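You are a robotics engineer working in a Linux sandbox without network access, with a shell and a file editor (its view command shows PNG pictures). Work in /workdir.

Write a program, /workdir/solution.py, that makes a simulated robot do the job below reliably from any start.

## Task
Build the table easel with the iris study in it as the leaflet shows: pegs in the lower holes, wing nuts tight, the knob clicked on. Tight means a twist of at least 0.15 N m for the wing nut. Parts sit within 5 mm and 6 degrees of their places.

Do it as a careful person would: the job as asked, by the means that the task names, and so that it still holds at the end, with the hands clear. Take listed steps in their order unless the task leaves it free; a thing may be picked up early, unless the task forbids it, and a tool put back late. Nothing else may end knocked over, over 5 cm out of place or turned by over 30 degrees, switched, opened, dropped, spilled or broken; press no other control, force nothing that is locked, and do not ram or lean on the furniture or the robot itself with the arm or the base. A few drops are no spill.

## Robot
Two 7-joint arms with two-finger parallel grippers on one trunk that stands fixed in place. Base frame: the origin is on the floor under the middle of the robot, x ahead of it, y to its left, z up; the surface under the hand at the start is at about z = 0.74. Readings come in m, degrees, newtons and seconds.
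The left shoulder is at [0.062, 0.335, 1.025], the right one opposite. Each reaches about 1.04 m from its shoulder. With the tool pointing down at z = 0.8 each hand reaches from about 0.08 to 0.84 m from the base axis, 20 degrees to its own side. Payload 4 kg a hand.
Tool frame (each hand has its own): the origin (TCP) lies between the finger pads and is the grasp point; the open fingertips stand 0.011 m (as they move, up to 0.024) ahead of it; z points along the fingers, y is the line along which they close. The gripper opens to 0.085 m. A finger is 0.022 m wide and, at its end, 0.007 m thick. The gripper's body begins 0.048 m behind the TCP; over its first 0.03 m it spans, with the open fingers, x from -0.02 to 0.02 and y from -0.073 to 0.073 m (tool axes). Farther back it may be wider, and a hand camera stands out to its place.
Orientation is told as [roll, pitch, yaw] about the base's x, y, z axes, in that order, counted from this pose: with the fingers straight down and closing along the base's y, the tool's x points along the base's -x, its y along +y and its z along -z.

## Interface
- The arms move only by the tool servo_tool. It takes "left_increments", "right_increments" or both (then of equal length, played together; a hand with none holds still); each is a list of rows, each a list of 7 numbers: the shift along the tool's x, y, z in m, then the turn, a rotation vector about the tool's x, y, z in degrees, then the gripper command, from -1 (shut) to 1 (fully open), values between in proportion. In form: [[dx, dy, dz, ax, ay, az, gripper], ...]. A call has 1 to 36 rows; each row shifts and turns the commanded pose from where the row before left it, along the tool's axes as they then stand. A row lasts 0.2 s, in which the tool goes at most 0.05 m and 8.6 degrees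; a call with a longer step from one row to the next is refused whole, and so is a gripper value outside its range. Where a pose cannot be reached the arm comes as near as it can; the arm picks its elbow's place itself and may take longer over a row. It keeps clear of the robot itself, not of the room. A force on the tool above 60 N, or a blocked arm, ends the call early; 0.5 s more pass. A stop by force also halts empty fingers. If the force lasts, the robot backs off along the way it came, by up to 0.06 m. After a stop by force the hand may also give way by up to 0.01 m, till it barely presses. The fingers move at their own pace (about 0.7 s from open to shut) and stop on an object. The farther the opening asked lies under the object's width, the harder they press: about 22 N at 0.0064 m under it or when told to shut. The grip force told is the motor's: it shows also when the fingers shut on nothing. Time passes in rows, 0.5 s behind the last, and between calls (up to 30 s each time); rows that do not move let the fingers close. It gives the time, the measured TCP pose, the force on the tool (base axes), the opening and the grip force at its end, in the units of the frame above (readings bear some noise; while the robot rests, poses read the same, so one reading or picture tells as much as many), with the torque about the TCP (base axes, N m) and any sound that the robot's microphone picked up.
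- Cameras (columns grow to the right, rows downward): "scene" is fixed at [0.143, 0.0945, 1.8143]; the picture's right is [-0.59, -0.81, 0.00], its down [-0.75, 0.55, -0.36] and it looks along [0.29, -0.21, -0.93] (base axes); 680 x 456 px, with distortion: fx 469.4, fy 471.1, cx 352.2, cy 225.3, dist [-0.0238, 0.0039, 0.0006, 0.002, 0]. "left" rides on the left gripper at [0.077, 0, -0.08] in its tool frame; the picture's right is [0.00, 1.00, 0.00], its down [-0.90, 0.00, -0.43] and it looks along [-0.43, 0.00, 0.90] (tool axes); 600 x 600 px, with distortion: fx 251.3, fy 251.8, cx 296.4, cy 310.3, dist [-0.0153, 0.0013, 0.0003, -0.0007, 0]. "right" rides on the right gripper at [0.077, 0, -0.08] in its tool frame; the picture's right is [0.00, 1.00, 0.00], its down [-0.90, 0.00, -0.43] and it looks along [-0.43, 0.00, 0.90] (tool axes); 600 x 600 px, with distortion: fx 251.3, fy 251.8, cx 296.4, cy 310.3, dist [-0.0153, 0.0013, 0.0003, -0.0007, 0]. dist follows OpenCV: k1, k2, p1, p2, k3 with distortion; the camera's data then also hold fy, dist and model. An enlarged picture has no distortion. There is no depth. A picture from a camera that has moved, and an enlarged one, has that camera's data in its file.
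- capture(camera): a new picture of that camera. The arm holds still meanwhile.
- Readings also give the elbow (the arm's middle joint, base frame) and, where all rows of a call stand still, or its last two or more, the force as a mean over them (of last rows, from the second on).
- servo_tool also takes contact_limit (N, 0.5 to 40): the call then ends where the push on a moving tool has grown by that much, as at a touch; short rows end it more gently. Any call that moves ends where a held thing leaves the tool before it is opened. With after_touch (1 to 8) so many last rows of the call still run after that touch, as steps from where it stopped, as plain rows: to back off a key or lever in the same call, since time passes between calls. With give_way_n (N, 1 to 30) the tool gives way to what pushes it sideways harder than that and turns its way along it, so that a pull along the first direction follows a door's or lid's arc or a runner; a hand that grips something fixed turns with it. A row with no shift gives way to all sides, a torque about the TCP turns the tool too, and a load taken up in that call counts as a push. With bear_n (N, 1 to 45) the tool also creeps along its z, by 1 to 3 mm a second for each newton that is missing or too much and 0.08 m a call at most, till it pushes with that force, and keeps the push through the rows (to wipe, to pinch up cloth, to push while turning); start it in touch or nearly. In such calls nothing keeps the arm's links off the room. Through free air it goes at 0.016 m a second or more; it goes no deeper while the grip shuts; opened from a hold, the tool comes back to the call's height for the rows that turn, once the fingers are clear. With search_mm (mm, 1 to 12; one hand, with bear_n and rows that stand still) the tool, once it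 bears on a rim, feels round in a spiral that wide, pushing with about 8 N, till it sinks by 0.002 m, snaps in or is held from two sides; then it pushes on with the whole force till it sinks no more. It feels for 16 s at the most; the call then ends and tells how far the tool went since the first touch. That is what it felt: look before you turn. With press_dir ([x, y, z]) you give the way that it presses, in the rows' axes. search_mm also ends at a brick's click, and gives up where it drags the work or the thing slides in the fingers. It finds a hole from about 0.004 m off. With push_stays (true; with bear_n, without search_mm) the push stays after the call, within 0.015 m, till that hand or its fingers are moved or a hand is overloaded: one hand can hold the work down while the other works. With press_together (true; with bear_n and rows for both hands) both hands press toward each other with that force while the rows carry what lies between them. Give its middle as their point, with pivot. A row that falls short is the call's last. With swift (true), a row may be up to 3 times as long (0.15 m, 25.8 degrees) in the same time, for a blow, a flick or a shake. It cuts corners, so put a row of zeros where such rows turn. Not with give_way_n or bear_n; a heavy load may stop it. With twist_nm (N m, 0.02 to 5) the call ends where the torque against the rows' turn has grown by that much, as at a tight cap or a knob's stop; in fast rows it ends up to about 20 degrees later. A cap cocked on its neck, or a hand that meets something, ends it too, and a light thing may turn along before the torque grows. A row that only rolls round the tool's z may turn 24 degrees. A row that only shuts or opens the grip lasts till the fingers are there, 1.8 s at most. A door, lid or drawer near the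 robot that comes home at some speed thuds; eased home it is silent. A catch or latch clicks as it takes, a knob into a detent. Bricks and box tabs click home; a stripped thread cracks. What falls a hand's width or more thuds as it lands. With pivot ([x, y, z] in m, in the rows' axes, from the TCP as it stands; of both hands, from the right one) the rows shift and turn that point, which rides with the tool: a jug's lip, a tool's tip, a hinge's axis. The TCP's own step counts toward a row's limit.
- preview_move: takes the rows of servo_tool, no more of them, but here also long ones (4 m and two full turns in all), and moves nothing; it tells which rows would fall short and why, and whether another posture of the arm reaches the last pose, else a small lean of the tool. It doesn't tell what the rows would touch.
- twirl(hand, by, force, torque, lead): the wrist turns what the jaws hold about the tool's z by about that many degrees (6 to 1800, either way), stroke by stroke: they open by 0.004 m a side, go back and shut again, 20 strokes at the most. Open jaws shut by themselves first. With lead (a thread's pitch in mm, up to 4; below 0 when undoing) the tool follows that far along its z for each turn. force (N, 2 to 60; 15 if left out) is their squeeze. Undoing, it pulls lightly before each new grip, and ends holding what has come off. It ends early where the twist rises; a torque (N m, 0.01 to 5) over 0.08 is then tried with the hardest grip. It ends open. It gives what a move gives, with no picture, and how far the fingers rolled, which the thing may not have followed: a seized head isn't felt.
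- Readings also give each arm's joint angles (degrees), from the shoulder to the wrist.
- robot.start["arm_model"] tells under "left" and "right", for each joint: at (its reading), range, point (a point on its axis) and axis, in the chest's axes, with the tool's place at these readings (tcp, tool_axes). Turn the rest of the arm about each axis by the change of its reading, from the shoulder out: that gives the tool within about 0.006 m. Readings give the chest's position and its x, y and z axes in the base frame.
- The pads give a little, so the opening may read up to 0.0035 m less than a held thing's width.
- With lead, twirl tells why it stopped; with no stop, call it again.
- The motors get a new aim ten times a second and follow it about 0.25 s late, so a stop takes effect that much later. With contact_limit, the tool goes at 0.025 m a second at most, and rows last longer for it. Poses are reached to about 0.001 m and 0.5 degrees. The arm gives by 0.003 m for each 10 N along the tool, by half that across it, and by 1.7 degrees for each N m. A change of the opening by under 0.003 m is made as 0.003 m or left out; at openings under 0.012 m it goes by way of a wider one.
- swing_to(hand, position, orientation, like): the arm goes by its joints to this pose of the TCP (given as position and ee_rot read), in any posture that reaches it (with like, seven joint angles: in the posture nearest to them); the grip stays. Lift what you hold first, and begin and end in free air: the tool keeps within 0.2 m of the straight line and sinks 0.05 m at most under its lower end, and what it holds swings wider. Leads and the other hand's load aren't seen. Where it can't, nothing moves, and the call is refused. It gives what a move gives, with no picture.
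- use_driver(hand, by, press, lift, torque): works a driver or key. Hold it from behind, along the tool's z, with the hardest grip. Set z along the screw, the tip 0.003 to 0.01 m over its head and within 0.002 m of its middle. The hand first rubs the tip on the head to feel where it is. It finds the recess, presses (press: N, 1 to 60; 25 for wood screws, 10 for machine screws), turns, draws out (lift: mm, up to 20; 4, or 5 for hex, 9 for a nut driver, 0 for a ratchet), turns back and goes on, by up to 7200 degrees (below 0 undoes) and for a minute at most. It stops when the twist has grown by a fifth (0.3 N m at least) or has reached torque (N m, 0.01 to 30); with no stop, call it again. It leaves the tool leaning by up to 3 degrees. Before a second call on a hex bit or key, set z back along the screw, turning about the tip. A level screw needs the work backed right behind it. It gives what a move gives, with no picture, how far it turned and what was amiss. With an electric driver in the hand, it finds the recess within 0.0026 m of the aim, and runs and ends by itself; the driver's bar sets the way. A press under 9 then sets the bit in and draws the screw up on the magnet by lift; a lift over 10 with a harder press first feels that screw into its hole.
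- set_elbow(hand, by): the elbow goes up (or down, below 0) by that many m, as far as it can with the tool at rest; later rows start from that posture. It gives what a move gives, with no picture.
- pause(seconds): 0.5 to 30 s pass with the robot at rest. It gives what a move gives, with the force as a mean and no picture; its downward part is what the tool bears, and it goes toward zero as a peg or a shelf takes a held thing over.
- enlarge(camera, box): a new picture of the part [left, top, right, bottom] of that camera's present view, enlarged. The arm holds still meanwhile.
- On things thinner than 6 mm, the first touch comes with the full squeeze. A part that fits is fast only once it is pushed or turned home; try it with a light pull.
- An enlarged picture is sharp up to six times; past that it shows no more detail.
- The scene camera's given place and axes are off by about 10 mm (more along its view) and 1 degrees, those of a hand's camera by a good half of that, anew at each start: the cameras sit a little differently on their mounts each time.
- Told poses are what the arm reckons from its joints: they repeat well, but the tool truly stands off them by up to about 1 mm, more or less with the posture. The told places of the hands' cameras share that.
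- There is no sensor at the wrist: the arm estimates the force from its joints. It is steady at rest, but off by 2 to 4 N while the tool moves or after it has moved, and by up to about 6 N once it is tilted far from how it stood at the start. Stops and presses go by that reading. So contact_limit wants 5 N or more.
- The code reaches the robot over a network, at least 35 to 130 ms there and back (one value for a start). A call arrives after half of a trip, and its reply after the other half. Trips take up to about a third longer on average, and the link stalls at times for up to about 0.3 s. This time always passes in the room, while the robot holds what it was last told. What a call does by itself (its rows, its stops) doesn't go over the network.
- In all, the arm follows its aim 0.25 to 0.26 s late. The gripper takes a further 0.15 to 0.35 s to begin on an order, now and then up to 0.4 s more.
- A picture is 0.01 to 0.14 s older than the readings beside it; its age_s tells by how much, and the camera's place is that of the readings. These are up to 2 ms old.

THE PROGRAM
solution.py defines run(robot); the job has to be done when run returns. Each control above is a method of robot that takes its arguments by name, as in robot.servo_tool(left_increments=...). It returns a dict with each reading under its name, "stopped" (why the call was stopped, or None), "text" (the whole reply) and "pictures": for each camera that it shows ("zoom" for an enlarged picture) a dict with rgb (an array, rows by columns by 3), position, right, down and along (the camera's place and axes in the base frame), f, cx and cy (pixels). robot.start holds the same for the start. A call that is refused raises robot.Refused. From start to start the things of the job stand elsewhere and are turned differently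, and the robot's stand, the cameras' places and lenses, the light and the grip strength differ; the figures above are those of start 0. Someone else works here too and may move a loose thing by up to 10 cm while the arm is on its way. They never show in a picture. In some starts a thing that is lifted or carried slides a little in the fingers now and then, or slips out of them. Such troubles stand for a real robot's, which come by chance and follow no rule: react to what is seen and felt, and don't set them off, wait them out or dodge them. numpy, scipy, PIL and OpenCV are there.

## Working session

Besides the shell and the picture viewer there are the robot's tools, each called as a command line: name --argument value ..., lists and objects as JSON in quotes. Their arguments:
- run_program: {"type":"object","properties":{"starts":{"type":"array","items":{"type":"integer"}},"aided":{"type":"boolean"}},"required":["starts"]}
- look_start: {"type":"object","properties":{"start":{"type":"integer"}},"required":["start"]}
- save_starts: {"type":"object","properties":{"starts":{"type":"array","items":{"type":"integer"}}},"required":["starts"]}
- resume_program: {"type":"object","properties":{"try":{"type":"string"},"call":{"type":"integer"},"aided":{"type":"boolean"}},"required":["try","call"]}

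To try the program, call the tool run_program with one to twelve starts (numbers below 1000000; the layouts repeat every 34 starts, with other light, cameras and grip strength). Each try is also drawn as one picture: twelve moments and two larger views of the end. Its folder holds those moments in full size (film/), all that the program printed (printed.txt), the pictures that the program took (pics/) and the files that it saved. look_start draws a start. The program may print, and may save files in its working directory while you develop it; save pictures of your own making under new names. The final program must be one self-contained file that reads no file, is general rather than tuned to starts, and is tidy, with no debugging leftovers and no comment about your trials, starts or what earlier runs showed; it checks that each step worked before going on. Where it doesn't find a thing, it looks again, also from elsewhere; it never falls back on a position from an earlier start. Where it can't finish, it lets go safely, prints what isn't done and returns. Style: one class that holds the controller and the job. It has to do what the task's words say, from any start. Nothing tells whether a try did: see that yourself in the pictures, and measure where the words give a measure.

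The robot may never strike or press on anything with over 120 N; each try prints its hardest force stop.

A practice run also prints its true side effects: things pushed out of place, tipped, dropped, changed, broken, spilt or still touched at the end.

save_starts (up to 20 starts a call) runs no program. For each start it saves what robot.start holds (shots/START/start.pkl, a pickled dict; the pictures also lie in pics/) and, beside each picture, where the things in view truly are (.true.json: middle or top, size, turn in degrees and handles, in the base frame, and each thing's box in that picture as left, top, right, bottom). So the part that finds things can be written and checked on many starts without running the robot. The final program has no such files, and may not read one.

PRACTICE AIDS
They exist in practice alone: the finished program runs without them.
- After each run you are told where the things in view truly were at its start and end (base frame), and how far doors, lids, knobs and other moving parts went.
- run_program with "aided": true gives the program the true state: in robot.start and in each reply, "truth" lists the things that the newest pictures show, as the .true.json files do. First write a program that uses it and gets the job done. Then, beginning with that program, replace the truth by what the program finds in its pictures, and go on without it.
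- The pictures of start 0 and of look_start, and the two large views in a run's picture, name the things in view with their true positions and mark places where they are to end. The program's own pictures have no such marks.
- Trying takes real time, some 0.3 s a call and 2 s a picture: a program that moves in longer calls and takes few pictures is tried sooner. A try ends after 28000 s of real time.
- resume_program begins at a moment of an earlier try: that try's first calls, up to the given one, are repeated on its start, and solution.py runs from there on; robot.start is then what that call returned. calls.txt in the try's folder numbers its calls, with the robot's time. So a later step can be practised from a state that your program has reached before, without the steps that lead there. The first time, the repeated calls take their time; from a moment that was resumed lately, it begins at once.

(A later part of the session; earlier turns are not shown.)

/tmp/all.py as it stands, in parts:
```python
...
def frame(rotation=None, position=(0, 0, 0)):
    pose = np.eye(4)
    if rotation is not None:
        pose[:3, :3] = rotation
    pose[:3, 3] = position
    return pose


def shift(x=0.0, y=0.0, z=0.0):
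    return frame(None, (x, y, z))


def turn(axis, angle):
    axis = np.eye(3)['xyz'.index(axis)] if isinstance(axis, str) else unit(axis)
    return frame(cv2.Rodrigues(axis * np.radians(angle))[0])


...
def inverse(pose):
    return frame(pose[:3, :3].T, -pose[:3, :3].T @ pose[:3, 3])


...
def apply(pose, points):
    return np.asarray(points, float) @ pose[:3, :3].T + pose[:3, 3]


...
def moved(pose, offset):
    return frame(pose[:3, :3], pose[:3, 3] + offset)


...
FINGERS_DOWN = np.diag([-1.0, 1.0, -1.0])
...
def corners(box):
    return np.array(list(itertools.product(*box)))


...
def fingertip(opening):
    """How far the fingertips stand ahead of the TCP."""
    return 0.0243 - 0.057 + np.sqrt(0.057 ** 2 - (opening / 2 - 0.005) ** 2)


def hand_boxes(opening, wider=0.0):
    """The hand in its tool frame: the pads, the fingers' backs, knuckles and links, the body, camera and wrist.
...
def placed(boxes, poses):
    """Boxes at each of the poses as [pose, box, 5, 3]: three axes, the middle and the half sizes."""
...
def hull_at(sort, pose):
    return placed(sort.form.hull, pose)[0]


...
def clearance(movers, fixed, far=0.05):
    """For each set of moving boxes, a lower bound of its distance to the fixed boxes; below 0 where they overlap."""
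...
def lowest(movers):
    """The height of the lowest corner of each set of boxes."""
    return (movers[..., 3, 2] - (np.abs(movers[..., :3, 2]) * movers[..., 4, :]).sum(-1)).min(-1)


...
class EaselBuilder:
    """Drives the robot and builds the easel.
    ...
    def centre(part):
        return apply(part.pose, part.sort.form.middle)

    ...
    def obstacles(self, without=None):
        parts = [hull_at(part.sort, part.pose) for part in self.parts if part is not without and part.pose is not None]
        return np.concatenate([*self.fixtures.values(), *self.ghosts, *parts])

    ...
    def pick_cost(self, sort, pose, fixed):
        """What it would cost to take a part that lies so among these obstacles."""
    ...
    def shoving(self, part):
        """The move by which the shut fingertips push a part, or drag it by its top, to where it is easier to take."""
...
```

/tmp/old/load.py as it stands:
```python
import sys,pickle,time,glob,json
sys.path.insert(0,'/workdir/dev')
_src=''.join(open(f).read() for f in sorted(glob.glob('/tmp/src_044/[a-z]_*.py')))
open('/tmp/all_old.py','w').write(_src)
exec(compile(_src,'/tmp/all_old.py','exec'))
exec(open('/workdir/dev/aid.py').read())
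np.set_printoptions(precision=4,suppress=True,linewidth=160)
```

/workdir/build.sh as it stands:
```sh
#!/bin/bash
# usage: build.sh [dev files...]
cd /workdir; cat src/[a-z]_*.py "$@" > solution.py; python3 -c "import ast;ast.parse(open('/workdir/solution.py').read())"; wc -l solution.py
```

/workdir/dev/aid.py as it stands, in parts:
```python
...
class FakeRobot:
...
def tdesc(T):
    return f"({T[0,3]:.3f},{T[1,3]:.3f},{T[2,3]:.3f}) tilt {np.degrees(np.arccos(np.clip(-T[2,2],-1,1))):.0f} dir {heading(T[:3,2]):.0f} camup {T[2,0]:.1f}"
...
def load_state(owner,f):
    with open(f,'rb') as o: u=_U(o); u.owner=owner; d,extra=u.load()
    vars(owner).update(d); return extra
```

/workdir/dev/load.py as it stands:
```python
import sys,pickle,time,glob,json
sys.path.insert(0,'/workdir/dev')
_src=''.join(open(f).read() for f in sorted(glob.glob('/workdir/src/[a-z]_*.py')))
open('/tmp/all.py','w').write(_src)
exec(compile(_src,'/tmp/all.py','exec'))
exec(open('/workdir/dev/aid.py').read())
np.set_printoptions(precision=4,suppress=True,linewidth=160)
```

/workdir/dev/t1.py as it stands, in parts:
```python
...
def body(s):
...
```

```bash
cd /workdir && export OMP_NUM_THREADS=1 && cat > /tmp/t68.py <<'EOF'
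exec(open('/workdir/dev/load.py').read())
b=EaselBuilder(FakeRobot(0)); load_state(b,f'/workdir/runs/048_start68/state540.pkl')
for p in b.parts: p.rolled=False
part=p=[p for p in b.parts if p.name=='nut'][1]
pose=p.sort.rests[0]
c=apply(pose,p.sort.form.middle)
p.pose=shift(0.392-c[0],-0.001-c[1],b.height)@pose
self=b
print(b.site, list(b.fixtures), len(b.ghosts))
for q in b.parts:
    if q.pose is not None: print(q.name, apply(inverse(b.site),b.centre(q)).round(3), clearance(hull_at(p.sort,p.pose)[None],hull_at(q.sort,q.pose),0.1))
fixed, standing, shut = self.obstacles(part), self.standing(self.done), hand_boxes(0.0)
tools = np.array([turn('z', yaw) @ turn('y', lean) @ turn('z', roll) @ frame(FINGERS_DOWN) for yaw, lean, roll
                  in itertools.product(range(0, 360, 15), (0, 15, 25, 35, 45, 60), range(0, 360, 45))])
tools[:, :2, 3] = self.centre(part)[:2] - tools[:, :2, 2] * fingertip(0.0)
tools[:, 2, 3] = self.height + 0.002 - lowest(placed(shut, tools))
tools = tools[lowest(placed(shut[:4], tools)) < self.height + 0.004]
top = apply(part.pose, corners(part.sort.form.body[0]))[:, 2].max()
on_top = shift(z=top - self.height - 0.0035) @ tools[(tools[:, 2, 2] < -0.9) & part.sort.small]
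print(len(tools),len(on_top),top)
c=clearance(placed(shut, on_top), fixed, 0.02); print(np.sort(c)[-10:])
al=shift(z=top - self.height - 0.0035) @ tools
c=clearance(placed(shut, al), fixed, 0.02); print(np.sort(c)[-10:], (c>0.003).sum(), np.unique(al[c>0.003,2,2].round(2)))
for yaw in range(0,360,20):
    along=turn('z', yaw)[:3, 0]
    slide = np.array([moved(part.pose, along * (0.025 + more)) for more in (-0.01, 0, 0.012)])
    print(yaw, clearance(placed(part.sort.form.hull, slide), fixed).min())
EOF
python3 /tmp/t68.py; cat src/d_parts.py
```

```text
[[ 0.8607  0.5091  0.0015  0.463 ]
 [-0.5091  0.8607 -0.0006 -0.0969]
 [-0.0016 -0.0003  1.      0.7399]
 [ 0.      0.      0.      1.    ]] ['robot', 'leaflet', 'wall', 'rack'] 1
sole [0.    0.    0.014] [0.012]
foot [-0.07  -0.005  0.026] [0.0057]
foot [ 0.07  -0.005  0.026] [0.1]
upright [-0.069 -0.     0.113] [0.0395]
upright [ 0.07  -0.     0.113] [0.1]
peg [-0.07 -0.01  0.07] [0.0531]
peg [ 0.07 -0.01  0.07] [0.1]
trough [-0.001 -0.066  0.028] [0.0839]
ledge [-0.    -0.011  0.084] [0.0639]
rail [0.    0.001 0.196] [0.1]
nut [-0.07  -0.     0.211] [0.1]
nut [-0.11   0.046  0.006] [-0.0092]
mast [-0.098  0.212  0.012] [0.1]
study [0.109 0.154 0.08 ] [0.1]
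clamp [0.023 0.151 0.009] [0.1]
knob [ 0.022 -0.123  0.008] [0.1]
984 576 0.7529999999999999
[0.0001 0.0001 0.0002 0.0002 0.0002 0.0002 0.0004 0.0004 0.0008 0.0009]
[0.0008 0.0008 0.0009 0.0009 0.0009 0.0009 0.0011 0.0011 0.0011 0.0012] 0 []
0 -0.012389536092630198
20 -0.007796443091570854
40 -0.007749999999999891
60 -0.0040680228405602795
80 -0.002499999999999891
100 -0.0024999999999998916
120 -0.002499999999999892
140 -0.006838041687363174
160 -0.006558445616321069
180 -0.007749999999999892
200 -0.0065261697600386874
220 -0.007749999999999892
240 -0.007755476424829629
260 -0.013005664608463374
280 -0.01019461163754155
300 -0.013040612884776506
320 -0.013051184953157973
340 -0.013054856662866187


# ---------------------------------------------------------------- the parts

def pair(make):
    """What make gives for the left and for the right side, in one list."""
    return [thing for side in (-1, 1) for thing in make(side)]


def bores(radius, height):
    return pair(lambda s: ring((70 * s, 0, 0), 2, radius, -1, True) + ring((70 * s, 0, height), 2, radius, 1, True))


def slot(floor=-1):
    return block(25, 11, (floor, 60))


def kind(form, tone, rests, grips, turns=1, heavy=False):
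    """A kind of part.

    rests names the axes that may point up as it lies loose, the usual one first. grips lists the
    closing axis and the block between the pads, with 'round' where they touch it along a line only.
    Turned about its z by a turns-th of a circle, it is the same.
    """
    ups = {'z': np.eye(4), '-z': turn('x', 180), 'y': turn('x', 90), '-y': turn('x', -90),
           'x': turn('y', -90), '-x': turn('y', 90)}
    lying = []
    for name in rests.split():
        outline = apply(ups[name], corners(form.bounds))
        lying.append(shift(*-outline.mean(0)[:2], -outline[:, 2].min()) @ ups[name])
    return Record(form=form, tone=tone, rests=lying, layings=[(rest, np.eye(4)) for rest in lying], grips=grips,
                  heavy=heavy, grasps=None,
                  small=np.ptp(form.bounds, axis=1).max() < 0.04,
                  alike=np.array([turn('z', 360 * i / turns) for i in range(turns)]))


WING = [(6.5, 1.65), (11.9, 4.1), (16.8, 12.9), (15.9, 17.8), (11.3, 17.8), (6.2, 10.1)]
KINDS = {
    'sole': kind(shape([block(210, 50, (0, 28))],
                       [slot(8)] + pair(lambda s: [block((70 * s - 15.5, 70 * s + 15.5), 60, (12, 40))])),
                 'dark', 'z -z y', [('y', block(100, 50, (0, 28))), ('z', block(100, 50, (0, 28)))], 2, heavy=True),
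    'foot': kind(shape([block(30, (-85, 75), (0, 20)), block(30, 72, (0, 52))],
                       [block(40, 51, (-1, 12)), block(19, 19, (-1, 60))], [(0, -66, 20, 32.5, 4)],
                       ring((0, -66, 33.5), 2, 3.3, 1) + ring((0, -66, 20), 2, 4, 1, convex=False), fillet=0.6),
                 'light', 'z x -x -z', [('x', block(30, 72, (12, 52))), ('y', block(30, 72, (20, 52)))]),
    'upright': kind(shape([block(18, 18, (0, 178))], [], [(0, 0, 178, 201, 3)],
                          pair(lambda s: ring((0, 9 * s, 58), 1, 4.4, s, True) + ring((0, 9 * s, 86), 1, 4.4, s, True))
                          + ring((0, 0, 201), 2, 2, 1), fillet=0.3),
                    'light', '-y x', [('x', block(18, 18, (0, 178))), ('y', block(18, 18, (0, 178)))], 2),
    'peg': kind(shape(rods=[(0, 0, 0, 19, 7), (0, 0, -16, 0, 4)], extra=[block(4, 4, (-17, 20))],
                      lines=ring((0, 0, 0), 2, 7, -1) + ring((0, 0, 20), 2, 6, 1) + ring((0, 0, -17), 2, 3, -1)),
                'dark', 'y -z', [('x', block(14, 14, (0, 19)), 'round')], 12),
    'trough': kind(shape([block(176, 34, (0, 16))], [block(116, 24, (5, 30))], lines=bores(4.6, 16), fillet=0.3),
                   'light', 'z -z y', [('y', block(176, 34, (0, 16))), ('z', block(176, 34, (0, 16)))], 2),
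    'ledge': kind(shape([block(190, (-40, 18), (0, 16))], [slot(), block(108, (-28, -14.4), (5, 30))]
                        + pair(lambda s: [block((70 * s - 9.5, 70 * s + 9.5), 19, 60)]), fillet=0.3),
                  'light', 'z -z y -y', [('y', block(190, (-40, 18), (0, 16))), ('z', block(190, (-40, 18), (0, 16)))]),
    'rail': kind(shape([block(176, 28.5, (0, 12))], [slot()], lines=bores(3.87, 12), fillet=0.3),
                 'light', 'z y', [('y', block(176, 28.5, (0, 12))), ('z', block(176, 28.5, (0, 12)))], 2),
    'nut': kind(shape(rods=[(0, 0, 0, 9.15, 6.5)],
                      extra=pair(lambda s: [block(sorted((6.5 * s, 12.8 * s)), 2.5, (3, 12)),
                                            block(sorted((10.2 * s, 16.9 * s)), 2.5, (9, 17.8))]),
                      lines=ring((0, 0, 0), 2, 6.5, -1) + ring((0, 0, 9.15), 2, 6.5, 1)
                      + pair(lambda s: plate([(s * x, z) for x, z in WING][::s], 2.5))),
                'brass', 'y z', [], 2),
    'mast': kind(shape([block(24, 10, (0, 248))], [], [(0, 0, 248, 257, 3)], ring((0, 0, 257), 2, 2.5, 1), fillet=0.7),
                 'light', 'x y', [('y', block(24, 10, (0, 248))), ('x', block(24, 10, (0, 248)))], 2),
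    'study': kind(shape([block(100, 12, (0, 147))], fillet=0.3),
                  'paper', 'z -y y x -x', [('y', block(100, 12, (121, 147)))]),
    'clamp': kind(shape([block(52, (-35, 12), (0, 18))], [block(25.5, 11.5, 60), block(60, (-28.6, -13.5), (-1, 5))],
                        fillet=0.7),
                  'light', 'z -z y -y x -x', [('x', block(52, (-35, 12), (0, 18))), ('y', block(52, (-35, 12), (0, 18))),
                                              ('z', block(52, (-35, 12), (0, 18)))]),
    'knob': kind(shape(rods=[(0, 0, 0, 13, 11)], extra=[block(8, 8, (0, 16))],
                       lines=ring((0, 0, 0), 2, 11, -1), contours=ring((0, 0, 13), 2, 11, 1)),
                 'dark', 'z -z y', [('x', block(22, 22, (0, 13)), 'round')], 12),
}
FINGER_ROOM = 0.007
WEAK = 3.5

# Let go on its side, a wing nut may tip onto its wings. From a lean it rights itself on its base.
NUT_PITCH = 31
KINDS['nut'].rests.append(KINDS['nut'].rests[0] @ about((0, -0.0065, 0.00915), turn('x', NUT_PITCH)))
KINDS['nut'].layings = [(KINDS['nut'].rests[1], about((0, -0.0065 * side, 0), turn('x', 32 * side)))
                        for side in (0, 1, -1)] + KINDS['nut'].layings[:1]

# A round part that stands on its wrong end is let go at a lean, so that it falls on its side.
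KINDS['peg'].layings.append((KINDS['peg'].rests[0], about((0, -0.007, 0.019), turn('x', 30))))
KINDS['knob'].layings.append((KINDS['knob'].rests[2], about((0, -0.011, 0.013), turn('x', 18))))


def block_pinches(sort):
    """Yields the pinches of a part's grips: the pose of the fingertips' middle, the width and the cost."""
    for name, box, *touch in sort.grips:
        closing = 'xyz'.index(name)
        short, long = sorted({0, 1, 2} - {closing}, key=lambda a: box[a, 1] - box[a, 0])
        if touch:
            short, long = 1 - closing, 2
        size = box[:, 1] - box[:, 0]
        spots = np.tile(box.mean(1), (int(size[long] / 0.002) + 1, 1 if touch else int(size[short] / 0.002) + 1, 1))
        spots[..., long] += np.linspace(-0.48, 0.48, spots.shape[0])[:, None] * size[long]
        spots[..., short] += 0 if touch else np.linspace(-0.45, 0.45, spots.shape[1]) * size[short]
        spots = spots.reshape(-1, 3)
        full = min(len(spots), 11 if touch else 110)
        pace, brim = np.clip(size[long] / 8, 0.0015, 0.012), 0.003 if touch else 1e-9
        for angle in np.radians(np.arange(0, 360, 15)):
            z = np.cos(angle) * np.eye(3)[long] + np.sin(angle) * np.eye(3)[short]
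            rotation = np.stack([np.cross(np.eye(3)[closing], z), np.eye(3)[closing], z], 1)
            depths = [np.sign(z[short]) * (size[short] / 2 - spare - 0.011 * abs(z[long]))
                      for spare in (0.0022, 0.006, 0.013, 0.022)] if abs(z[short]) > 0.01 else [0.0]
            for depth, along in itertools.product(depths, np.arange(-size[long] / 2 - 0.006, size[long] / 2 + 0.01, pace)):
                tip = box.mean(1) + depth * np.eye(3)[short] + along * np.eye(3)[long]
                seen = (spots - tip) @ rotation
                held = np.clip(np.min([0.011 - np.abs(seen[:, 0]), -seen[:, 2], seen[:, 2] + 0.034], 0) / brim, 0, 1)
                if held.sum() >= (3.5 if touch else 0.45 * min(full, 60)):
                    lever = np.linalg.norm(np.delete(held @ spots / held.sum() - sort.form.middle, closing))
                    yield (frame(rotation, tip), size[closing],
                           2 * (1 - min(held.sum() / full, 1)) + (lever / (0.012 if sort.heavy else 0.09)) ** 2)


def corner_pinches(mouth, gap):
    """Yields the leaning pinches that dip a corner of the pads into a gap, with its mouth's y along the closing."""
    for lean in np.radians([30, 45, 60, -30, -45, -60]):
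        depth = min((gap - 0.0032) * abs(np.sin(2 * lean)) / 2, 0.0058)
        yield (mouth @ shift(-depth / np.tan(2 * lean), 0, -depth) @ turn('y', -np.degrees(lean))
               @ shift(0.011 * np.sign(lean)) @ frame(FINGERS_DOWN))


def wall_pinches(x, y, z, gap, width):
    """Yields the pinches, lengthwise, from a gap in a part's top; they serve where a plain one is out of reach."""
    for side in (-1, 1):
        for pinch in corner_pinches(shift(side * x * MM, y * MM, z * MM) @ turn('z', 90), gap * MM):
            yield pinch, width * MM, WEAK


def nut_pinches():
    """Yields the pinches of a wing nut: its boss from above or by its faces, and its wing tips."""
    yield frame(FINGERS_DOWN, (0, 0, 0.0027)), 0.013, 0.0
    for side in (0, 180):
        tips = turn('z', side) @ frame([[0, 1, 0], [0, 0, -1], [-1, 0, 0]], (0, 0, 0.0135))
        for (pitch, depth), lean in itertools.product(((0, 0.0056), (NUT_PITCH, 0.0024)), range(-45, 46, 15)):
            margin = depth / (np.cos(np.radians(lean)) + abs(np.sin(np.radians(lean))))
            yield (tips @ turn('y', lean - pitch) @ shift(np.sign(lean) * (0.011 - margin), 0, margin), 0.034,
                   1.2 + (lean / 35) ** 2 if pitch else abs(lean) / 15)
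        for pinch in corner_pinches(turn('z', side) @ shift(0, 0.00125, 0.0046) @ turn('x', -90), 0.0118):
            yield pinch, 0.0092, WEAK


def grasps_of(sort):
    """All the ways to pinch a kind of part: tool poses in its frame, widths, the hand's boxes and costs."""
    if sort.grasps is not None:
        return sort.grasps
    special = {'nut': nut_pinches(), 'ledge': wall_pinches(74.5, -21.2, 16, 13.6, 41),
               'sole': wall_pinches(33.5, 0, 28, 11, 42)}
    pinches = [*block_pinches(sort), *(pinch for name in special if KINDS[name] is sort for pinch in special[name])]
    found = [(pinch @ shift(0, 0, -fingertip(width)) @ turn('z', flip), width, cost)
             for pinch, width, cost in pinches for flip in (0, 180)]
    tools, widths, costs = map(np.array, zip(*found))
    boxes = np.array([hand_boxes(w, FINGER_ROOM) for w in np.unique(widths)])[np.unique(widths, return_inverse=True)[1]]
    fine = (costs < 4) & (clearance(placed(boxes, tools), placed(sort.form.body, np.eye(4))[0], 0.001) > -0.0003)
    fine = np.nonzero(fine)[0][np.argsort(costs[fine], kind='stable')]
    copies = sort.alike[:max(len(sort.alike) // 2, 1)]
    index = np.repeat(fine, len(copies))
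    sort.grasps = Record(tool=(copies @ tools[fine, None]).reshape(-1, 4, 4), width=widths[index],
                         boxes=boxes[index], cost=costs[index])
    return sort.grasps


def step(name, seat, mates, leads, sights=(), stands=np.eye(4), slack=5.0):
    """A step of the leaflet, in the sole's frame and in mm.

    mates are the earlier steps whose parts take this one, each with the point where it enters. leads
    are the offsets that the part passes, counted back from its seat; sights its points that have to be seen.
    Within the slack of its seat, nothing is left that the part could catch on.
    """
    return Record(name=name, seat=shift(*np.array(seat) * MM) @ stands, leads=np.array(leads) * MM, slack=slack * MM,
                  mates=[(number, np.array(point) * MM) for number, point in mates], sights=np.array(sights) * MM,
                  mouth=np.mean([point for _, point in mates] or [seat], 0) * MM)


SIDES = ((0, -70), (1, 70))
LEAFLET = (
    [step('sole', (0, 0, 0), [], [(0, 0, 70)])]
    + [step('foot', (x, 0, 0), [(0, (x, 0, 28))], [(0, 0, 22), (0, 0, 50)]) for _, x in SIDES]
    + [step('upright', (x, 0, 12), [(1 + i, (x, 0, 52))], [(0, 0, 46), (0, 0, 66)], [(0, 0, 0), (0, 0, -20)])
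       for i, x in SIDES]
    + [step('peg', (x, -9, 70), [(3 + i, (x, -9, 70))], [(0, -23, 0), (0, -45, 0)], [(0, 0, -25)], turn('x', 90), 2.5)
       for i, x in SIDES]
    + [step('trough', (0, -66, 20), [(1 + i, (x, -66, 33)) for i, x in SIDES], [(0, 0, 19), (0, -15, 45)]),
       step('ledge', (0, 0, 77), [(3 + i, (x, 0, 190)) for i, x in SIDES], [(0, 0, 142), (0, 0, 162)]),
       step('rail', (0, 0, 190), [(3 + i, (x, 0, 213)) for i, x in SIDES], [(0, 0, 29), (0, 0, 49)])]
    + [step('nut', (x, 0, 207.8), [(3 + i, (x, 0, 213))], [(0, 0, 12), (0, 0, 35)], slack=2.6) for i, x in SIDES]
    + [step('mast', (0, 0, 8), [(9, (0, 0, 202))], [(0, 0, 200), (0, 0, 220)], [(0, 0, 0), (0, 0, -20)]),
       step('study', (0, -21.2, 82), [(8, (x, -21.2, 93)) for x in (-50, 50)], [(0, 0, 17), (0, -40, 35)]),
       step('clamp', (0, 0, 224), [(12, (0, 0, 256))], [(0, 0, 47), (0, 0, 67)], slack=2.6),
       step('knob', (0, 0, 256), [(12, (0, 0, 265))], [(0, 0, 15), (0, 0, 35)])])
LEDGE, RAIL, STUDY = 8, 9, 13
PEGS = slice(5, 7)
PEG_CHECKS = (11, 12, 16)

# How far a part may be off its seat: along x, y and z in mm, and about them in degrees.
PLAY = {'sole': (1.5, 1.5, 0.8, 0.15, 0.15, 0.6), 'foot': (0.35, 0.35, 0.05, 0, 0, 0.5),
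        'upright': (0.5, 0.5, 0.1, 0.4, 0.4, 1.5), 'peg': (1, 1, 1, 0, 0, 0), 'trough': (0.7, 0.7, 0.2, 0, 0, 0.4),
        'ledge': (1, 1, 0.5, 0.7, 0.4, 0.5), 'rail': (1.5, 1.5, 0.2, 0.3, 0.2, 0.6), 'nut': (1, 1, 0.5, 0, 0, 5),
        'mast': (0.5, 0.5, 0.1, 0.3, 0.3, 2), 'study': (3, 0.6, 0.5, 1, 0.3, 0.6), 'clamp': (1.5, 1.5, 1, 2, 1, 1.5),
        'knob': (1.5, 1.5, 1, 0, 0, 0)}
```

```bash
cd /workdir && export OMP_NUM_THREADS=1 && cat > /tmp/t68.py <<'EOF'
exec(open('/workdir/dev/load.py').read())
b=EaselBuilder(FakeRobot(0)); load_state(b,f'/workdir/runs/048_start68/state540.pkl')
for p in b.parts: p.rolled=False
b.ghosts=[]
p=[p for p in b.parts if p.name=='nut'][1]
print(apply(inverse(b.site),np.array([0.392,-0.001,0.746])))
for k,rest in enumerate(p.sort.rests):
  for yaw in (0,70,140):
    pose=turn('z',yaw)@rest
    c=apply(pose,p.sort.form.middle)
    p.pose=shift(0.392-c[0],-0.001-c[1],b.height)@pose
    t=time.time(); m=b.shoving(p); print(k,yaw,p.pose[2,:3],round(time.time()-t,1), b.pick_cost(p.sort,p.pose,b.obstacles(p)))
    if m: print('   ',m.cost,m.hand.name,[tdesc(w) for w in m.way],lowest(placed(hand_boxes(0),m.way[1]))-.74,(m.goal-p.pose)[:3,3])
EOF
python3 /tmp/t68.py; grep -n "ghosts" src/*.py
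```

```text
[-0.1099  0.0464  0.006 ]
0 0 [0. 1. 0.] 3.3 inf
    4.957931498543417 left ['(0.395,0.006,0.847) tilt 15 dir -150 camup -0.0', '(0.395,0.006,0.777) tilt 15 dir -150 camup -0.0', '(0.335,0.110,0.777) tilt 15 dir -150 camup -0.0'] [0.0115] [-0.06    0.1039  0.    ]
0 70 [0. 1. 0.] 3.4 3.641083991153076
    5.481108896504927 left ['(0.394,0.005,0.847) tilt 15 dir -150 camup -0.0', '(0.394,0.005,0.777) tilt 15 dir -150 camup -0.0', '(0.325,0.063,0.777) tilt 15 dir -150 camup -0.0'] [0.0115] [-0.0689  0.0579  0.    ]
0 140 [0. 1. 0.] 3.8 inf
    5.148694016306855 left ['(0.395,0.006,0.847) tilt 15 dir -150 camup -0.0', '(0.395,0.006,0.777) tilt 15 dir -150 camup -0.0', '(0.335,0.110,0.777) tilt 15 dir -150 camup -0.0'] [0.0115] [-0.06    0.1039  0.    ]
1 0 [0. 0. 1.] 4.0 inf
    4.842486081494991 left ['(0.395,0.006,0.843) tilt 15 dir -150 camup -0.0', '(0.395,0.006,0.773) tilt 15 dir -150 camup -0.0', '(0.335,0.110,0.773) tilt 15 dir -150 camup -0.0'] [0.0077] [-0.06    0.1039  0.    ]
1 70 [0. 0. 1.] 3.9 inf
    5.214993788045059 left ['(0.395,0.006,0.843) tilt 15 dir -150 camup -0.0', '(0.395,0.006,0.773) tilt 15 dir -150 camup -0.0', '(0.335,0.110,0.773) tilt 15 dir -150 camup -0.0'] [0.0077] [-0.06    0.1039  0.    ]
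1 140 [0. 0. 1.] 3.9 inf
    5.144603340050301 left ['(0.395,0.006,0.843) tilt 15 dir -150 camup -0.0', '(0.395,0.006,0.773) tilt 15 dir -150 camup -0.0', '(0.335,0.110,0.773) tilt 15 dir -150 camup -0.0'] [0.0077] [-0.06    0.1039  0.    ]
2 0 [ 0.      0.8572 -0.515 ] 3.7 inf
    6.148843634966117 left ['(0.395,0.006,0.849) tilt 15 dir -150 camup -0.0', '(0.395,0.006,0.779) tilt 15 dir -150 camup -0.0', '(0.335,0.110,0.779) tilt 15 dir -150 camup -0.0'] [0.0144] [-0.06    0.1039  0.    ]
2 70 [ 0.      0.8572 -0.515 ] 3.8 inf
    6.663220511730469 left ['(0.394,0.005,0.849) tilt 15 dir -150 camup -0.0', '(0.394,0.005,0.779) tilt 15 dir -150 camup -0.0', '(0.325,0.063,0.779) tilt 15 dir -150 camup -0.0'] [0.0144] [-0.0689  0.0579  0.    ]
2 140 [ 0.      0.8572 -0.515 ] 3.8 inf
    6.346638025797155 left ['(0.395,0.006,0.849) tilt 15 dir -150 camup -0.0', '(0.395,0.006,0.779) tilt 15 dir -150 camup -0.0', '(0.335,0.110,0.779) tilt 15 dir -150 camup -0.0'] [0.0144] [-0.06    0.1039  0.    ]
src/m_class.py:88:        self.done, self.mirages, self.ghosts = 0, [], []
src/m_class.py:112:            self.ghosts += [hull] * bool(lowest(hull[None])[0] < self.height + 0.01)
src/o_plan.py:6:        return np.concatenate([*self.fixtures.values(), *self.ghosts, *parts])
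src/r_survey.py:257:        self.ghosts = []
```

```bash
cd /workdir && ./build.sh dev/aid.py dev/log.py && grep -n "WALL\|STOP_AT" dev/log.py | head && rm -rf /tmp/src050 && cp -r src /tmp/src050
```

```text
3338 solution.py
9:WALL=4500
10:STOP_AT=99
27:        if time.time()-T0>WALL and not s.quit:
28:            s.quit=True; s.log('WALL LIMIT'); raise Quit()
55:        if s.done>=STOP_AT: raise Quit()
```

run_program --starts '[76,77,78,79,80,81,82,83,84,85,86,87]' --aided false

```text
start 76: the program ran to its end; ended at 1165 s after 661 calls; force stops 0; side effects: none; picture: runs/050_start76/film.png
truly, at the start (base frame, m): weighted easel sole middle [0.711, 0.06, 0.754], turned -44.0 degrees; easel foot middle [0.628, 0.179, 0.766], turned -49.0 degrees; easel upright middle [0.526, 0.157, 0.749], turned -49.0 degrees; ledge peg middle [0.569, -0.062, 0.747], turned -33.0 degrees; easel foot middle [0.891, -0.021, 0.766], turned -45.0 degrees; easel upright middle [0.859, 0.007, 0.749], turned -47.0 degrees; ledge peg middle [0.709, -0.107, 0.747], turned -67.0 degrees; picture ledge middle [1.022, -0.202, 0.748], turned -60.0 degrees; top rail middle [0.784, -0.229, 0.746], turned 130.0 degrees; easel mast middle [0.513, 0.206, 0.752], turned -135.0 degrees; iris study middle [0.753, 0.126, 0.819], turned -49.0 degrees; picture clamp middle [0.482, 0.016, 0.749], turned 117.0 degrees; brush trough middle [0.51, 0.275, 0.748], turned 49.0 degrees; wing nut middle [0.422, 0.056, 0.746], turned 89.0 degrees; wing nut middle [0.632, -0.006, 0.746], turned 154.0 degrees; mast knob middle [0.623, -0.113, 0.748], turned 73.0 degrees
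truly, at the end (base frame, m): weighted easel sole middle [0.734, 0.016, 0.754], turned 52.0 degrees; easel foot middle [0.793, 0.059, 0.775], turned -128.0 degrees; easel upright middle [0.804, 0.05, 0.852], turned 52.0 degrees; ledge peg middle [0.79, 0.06, 0.811], turned -128.0 degrees; easel foot middle [0.707, -0.052, 0.775], turned -128.0 degrees; easel upright middle [0.718, -0.06, 0.852], turned -128.0 degrees; ledge peg middle [0.705, -0.051, 0.811], turned 70.0 degrees; picture ledge middle [0.749, 0.003, 0.825], turned -128.0 degrees; top rail middle [0.807, -0.055, 0.746], turned 101.0 degrees; easel mast middle [0.513, 0.206, 0.752], turned -135.0 degrees; iris study middle [0.84, 0.153, 0.819], turned -53.0 degrees; picture clamp middle [0.633, -0.084, 0.749], turned 9.0 degrees; brush trough middle [0.702, 0.04, 0.785], turned 52.0 degrees; wing nut middle [0.422, 0.056, 0.746], turned 89.0 degrees; wing nut middle [0.665, -0.08, 0.746], turned -89.0 degrees; mast knob middle [0.616, -0.122, 0.748], turned 88.0 degrees
 seat 1.64 w 28 (0.722,-0.027,0.768) tilt 15 dir -40 camup -0.3 | (0.541,0.064,0.957) tilt 15 dir 31 camup -0.3 cpu 0.06
[1154 #656]     call servo_tool ['pick', 'travel', 'run_through'] F [-1.3  4.6  3.2] stopped in row 2 (right hand): the arm was blocked (hand on something  [] []
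With 9 parts in place: the right arm was stopped: stopped in row 2 (right hand): the arm was blocked (hand on something outside); the commanded pose is now the measured one.
[1154 #656] PLAN 9 rail right seat 1.64 w 28 (0.722,-0.027,0.768) tilt 15 dir -40 camup -0.3 | (0.541,0.064,0.957) tilt 15 dir 31 camup -0.3 cpu 0.07
[1156 #657]     call servo_tool ['pick', 'travel', 'run_through'] F [-0.4  3.8  3.9] stopped in row 2 (right hand): the arm was blocked (hand on something  [] []
With 9 parts in place: the right arm was stopped: stopped in row 2 (right hand): the arm was blocked (hand on something outside); the commanded pose is now the measured one.
[1156 #657] PLAN 9 rail right seat 1.64 w 28 (0.722,-0.027,0.768) tilt 15 dir -40 camup -0.3 | (0.541,0.064,0.957) tilt 15 dir 31 camup -0.3 cpu 0.06
[1158 #658]     call servo_tool ['pick', 'travel', 'run_through'] F [-2.1  2.5  2.6] stopped in row 2 (right hand): the arm was blocked (hand on something  [] []
With 9 parts in place: the right arm was stopped: stopped in row 2 (right hand): the arm was blocked (hand on something outside); the commanded pose is now the measured one.
[1158 #658] PLAN 9 rail right seat 1.64 w 28 (0.722,-0.027,0.768) tilt 15 dir -40 camup -0.3 | (0.541,0.064,0.957) tilt 15 dir 31 camup -0.3 cpu 0.06
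[1159 #659]     call servo_tool ['pick', 'travel', 'run_through'] F [-1.2  1.2  1.8] stopped in row 2 (right hand): the arm was blocked (hand on something  [] []
With 9 parts in place: the right arm was stopped: stopped in row 2 (right hand): the arm was blocked (hand on something outside); the commanded pose is now the measured one.
[1159 #659] PLAN 9 rail right seat 1.64 w 28 (0.722,-0.027,0.768) tilt 15 dir -40 camup -0.3 | (0.541,0.064,0.957) tilt 15 dir 31 camup -0.3 cpu 0.07
[1161 #660]     call servo_tool ['pick', 'travel', 'run_through'] F [-1.1  3.   3.7] stopped in row 2 (right hand): the arm was blocked (hand on something  [] []
With 9 parts in place: the right arm was stopped: stopped in row 2 (right hand): the arm was blocked (hand on something outside); the commanded pose is now the measured one.
Not done: rail, nut, nut, mast, study, clamp, knob.
[1165 #661] END cpu 153.63 wall 1349.97 MB 359

start 77: the program ran to its end; ended at 1533 s after 833 calls; force stops 0; side effects: none; picture: runs/050_start77/film.png
truly, at the start (base frame, m): weighted easel sole middle [0.709, 0.031, 0.754], turned -44.0 degrees; easel foot middle [0.611, 0.167, 0.766], turned -49.0 degrees; easel upright middle [0.579, 0.207, 0.749], turned -45.0 degrees; ledge peg middle [0.601, 0.033, 0.747], turned -52.0 degrees; easel foot middle [0.88, -0.027, 0.766], turned -49.0 degrees; easel upright middle [0.855, -0.125, 0.749], turned -45.0 degrees; ledge peg middle [0.716, -0.171, 0.747], turned -27.0 degrees; picture ledge middle [0.905, -0.206, 0.748], turned 19.0 degrees; top rail middle [0.772, -0.288, 0.746], turned 130.0 degrees; easel mast middle [0.539, 0.221, 0.752], turned -131.0 degrees; iris study middle [0.752, 0.229, 0.819], turned -68.0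 degrees; picture clamp middle [0.479, 0.054, 0.749], turned 144.0 degrees; brush trough middle [0.447, 0.217, 0.748], turned 42.0 degrees; wing nut middle [0.649, -0.042, 0.746], turned -51.0 degrees; wing nut middle [0.386, 0.066, 0.746], turned 108.0 degrees; mast knob middle [0.622, 0.367, 0.748], turned 88.0 degrees
truly, at the end (base frame, m): weighted easel sole middle [0.611, 0.073, 0.754], turned -135.0 degrees; easel foot middle [0.657, 0.126, 0.766], turned -136.0 degrees; easel upright middle [0.661, 0.122, 0.852], turned -137.0 degrees; ledge peg middle [0.653, 0.131, 0.809], turned -135.0 degrees; easel foot middle [0.558, 0.028, 0.766], turned -136.0 degrees; easel upright middle [0.562, 0.025, 0.853], turned -137.0 degrees; ledge peg middle [0.554, 0.033, 0.809], turned -138.0 degrees; picture ledge middle [0.603, 0.081, 0.824], turned -135.0 degrees; top rail middle [0.612, 0.074, 0.936], turned 45.0 degrees; easel mast middle [0.612, 0.074, 0.877], turned 45.0 degrees; iris study middle [0.597, 0.089, 0.896], turned -135.0 degrees; picture clamp middle [0.604, 0.081, 0.973], turned -135.0 degrees; brush trough middle [0.566, 0.121, 0.768], turned 45.0 degrees; wing nut middle [0.562, 0.025, 0.951], turned -144.0 degrees; wing nut middle [0.66, 0.123, 0.951], turned 174.0 degrees; mast knob middle [0.612, 0.073, 1.004], turned 29.0 degrees
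'advance', 'advance', 'click_on', 'run_through'] 3.57 0.37 F [ 0.9 -0.2  5.4] [ 22.8  44.2  -5.5  42.2   3.9  93.4 -71.4] time: 1482.0
[1483 #809]     OFF ['advance', 'advance', 'click_on', 'run_through'] 4.95 0.45 F [1.  1.2 8.1] [ 22.8  44.   -5.5  42.7   3.9  93.  -71.4] time: 1483.3
[1484 #810]     OFF ['advance', 'advance', 'click_on', 'run_through'] 6.39 0.45 F [1.  1.3 9.7] [ 22.8  44.   -5.5  42.8   3.9  92.9 -71.4] time: 1484.5
[1486 #811]     OFF ['advance', 'advance', 'click_on', 'run_through'] 7.6 0.59 F [ 1.   1.  11.9] [ 22.8  43.9  -5.5  42.9   3.9  92.7 -71.4] time: 1485.7
[1487 #812]     OFF ['advance', 'advance', 'click_on', 'run_through'] 9.06 0.67 F [ 0.1  1.7 13.9] [ 22.7  43.8  -5.5  43.1   3.9  92.5 -71.4] time: 1486.9
[1488 #813]     OFF ['advance', 'advance', 'click_on', 'run_through'] 10.49 0.76 F [ 0.   1.9 14.9] [ 22.8  43.8  -5.5  43.1   3.9  92.5 -71.4] time: 1488.1
[1489 #814]     call servo_tool ['advance', 'click_on', 'run_through'] F [-0.3  0.7 16.7] None ['heard: snap'] []
[1489 #814]     OFF ['advance', 'advance', 'click_on', 'run_through'] 10.99 0.57 F [-0.3  0.7 16.7] [ 22.8  44.   -5.5  43.    3.9  92.7 -71.4] time: 1489.3
[1492 #817]   easel 619 0.88 [-0.06  0.09 -0.01  0.02]
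[1492 #817]   above knob [63.    0.86] 257.82 [  0.02   0.13  -0.45 -27.92] true 
[1492 #817] PUSHER 8 ('left', 0.036, 4.1, '(0.524,0.055,0.832) tilt 75 dir -60 camup -0.0') cpu 0.29
[1502 #818]     swing 3 left [ 23.  46.  -5.  35.   4. 100. -71.] -> [  -7.   21.   -2.  135. -106.   66.   66.] off [ 2. -0.  2.  0. -0.  0. -0.] 
[1504 #820]   easel 1178 0.79 [-3.52  0.47 -0.26  1.77]
[1511 #824]   easel 1146 0.78 [-0.49  0.03  0.62  1.87]
[1511 #824]   pushed; easel moved [1.03 0.83 0.35] 0.21
[1511 #824] PUSHER 8 ('left', 0.036, 2.8, '(0.630,0.154,0.833) tilt 75 dir -45 camup -0.0') cpu 0.28
[1515 #826]   easel 856 0.77 [ 0.65  0.26 -0.42 -2.99]
[1522 #830]   easel 852 0.8 [-0.32  0.28  0.13 -0.83]
[1522 #830]   pushed; easel moved [ 0.3   0.84 -0.29] 0.22
[1528 #831]     swing 2 left [ -12.   61.    2.  126. -123.   81.   95.] -> [-46.  37. -39. 108. -55.  84. 105.] off [ 0. -0.  0.  0.  0.  0. -0.] 
[1531 #832]     swing 1 left [-46.  37. -38. 108. -55.  84. 105.] -> [-63.  25. -59.  99. -21.  86. 110.] off [ 0. -0.  1.  0. -0.  0.  0.] 
[1533 #833]     swing 1 left [-63.  25. -59.  99. -21.  86. 110.] -> [-80.  13. -80.  90.  13.  88. 115.] off [ 1. -0.  1. -0. -0. -0.  0.] 
The easel is built.
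[1533 #833] END cpu 165.92 wall 1727.45 MB 356

start 78: the program ran to its end; ended at 1334 s after 751 calls; force stops 0; side effects: none; picture: runs/050_start78/film.png
truly, at the start (base frame, m): weighted easel sole middle [0.617, -0.028, 0.754], turned -175.0 degrees; easel foot middle [0.51, 0.107, 0.766], turned -52.0 degrees; easel upright middle [0.477, 0.171, 0.749], turned -38.0 degrees; ledge peg middle [0.433, -0.038, 0.747], turned -25.0 degrees; easel foot middle [0.763, -0.064, 0.766], turned -49.0 degrees; easel upright middle [0.78, -0.115, 0.749], turned -46.0 degrees; ledge peg middle [0.489, -0.11, 0.747], turned -50.0 degrees; picture ledge middle [0.867, -0.142, 0.748], turned 57.0 degrees; top rail middle [0.648, -0.271, 0.746], turned -51.0 degrees; easel mast middle [0.453, 0.216, 0.752], turned -132.0 degrees; iris study middle [0.649, 0.154, 0.819], turned -57.0 degrees; picture clamp middle [0.374, 0.0, 0.749], turned -17.0 degrees; brush trough middle [0.406, 0.252, 0.748], turned 46.0 degrees; wing nut middle [0.274, 0.049, 0.746], turned -26.0 degrees; wing nut middle [0.77, 0.038, 0.746], turned 25.0 degrees; mast knob middle [0.456, -0.086, 0.748], turned -131.0 degrees
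truly, at the end (base frame, m): weighted easel sole middle [0.593, -0.047, 0.754], turned 122.0 degrees; easel foot middle [0.552, 0.009, 0.766], turned -58.0 degrees; easel upright middle [0.556, 0.012, 0.852], turned -59.0 degrees; ledge peg middle [0.547, 0.007, 0.809], turned -60.0 degrees; easel foot middle [0.627, -0.108, 0.766], turned -58.0 degrees; easel upright middle [0.631, -0.105, 0.852], turned -60.0 degrees; ledge peg middle [0.622, -0.111, 0.81], turned -60.0 degrees; picture ledge middle [0.584, -0.053, 0.824], turned -58.0 degrees; top rail middle [0.595, -0.047, 0.936], turned -57.0 degrees; easel mast middle [0.594, -0.047, 0.877], turned -57.0 degrees; iris study middle [0.577, -0.057, 0.895], turned -58.0 degrees; picture clamp middle [0.586, -0.052, 0.972], turned -57.0 degrees; brush trough middle [0.538, -0.081, 0.768], turned 122.0 degrees; wing nut middle [0.556, 0.012, 0.951], turned 158.0 degrees; wing nut middle [0.631, -0.105, 0.951], turned -99.0 degrees; mast knob middle [0.596, -0.047, 1.004], turned -163.0 degrees
.] is [ 0.13 -0.11] aim-tool [-0.11  0.07] true 
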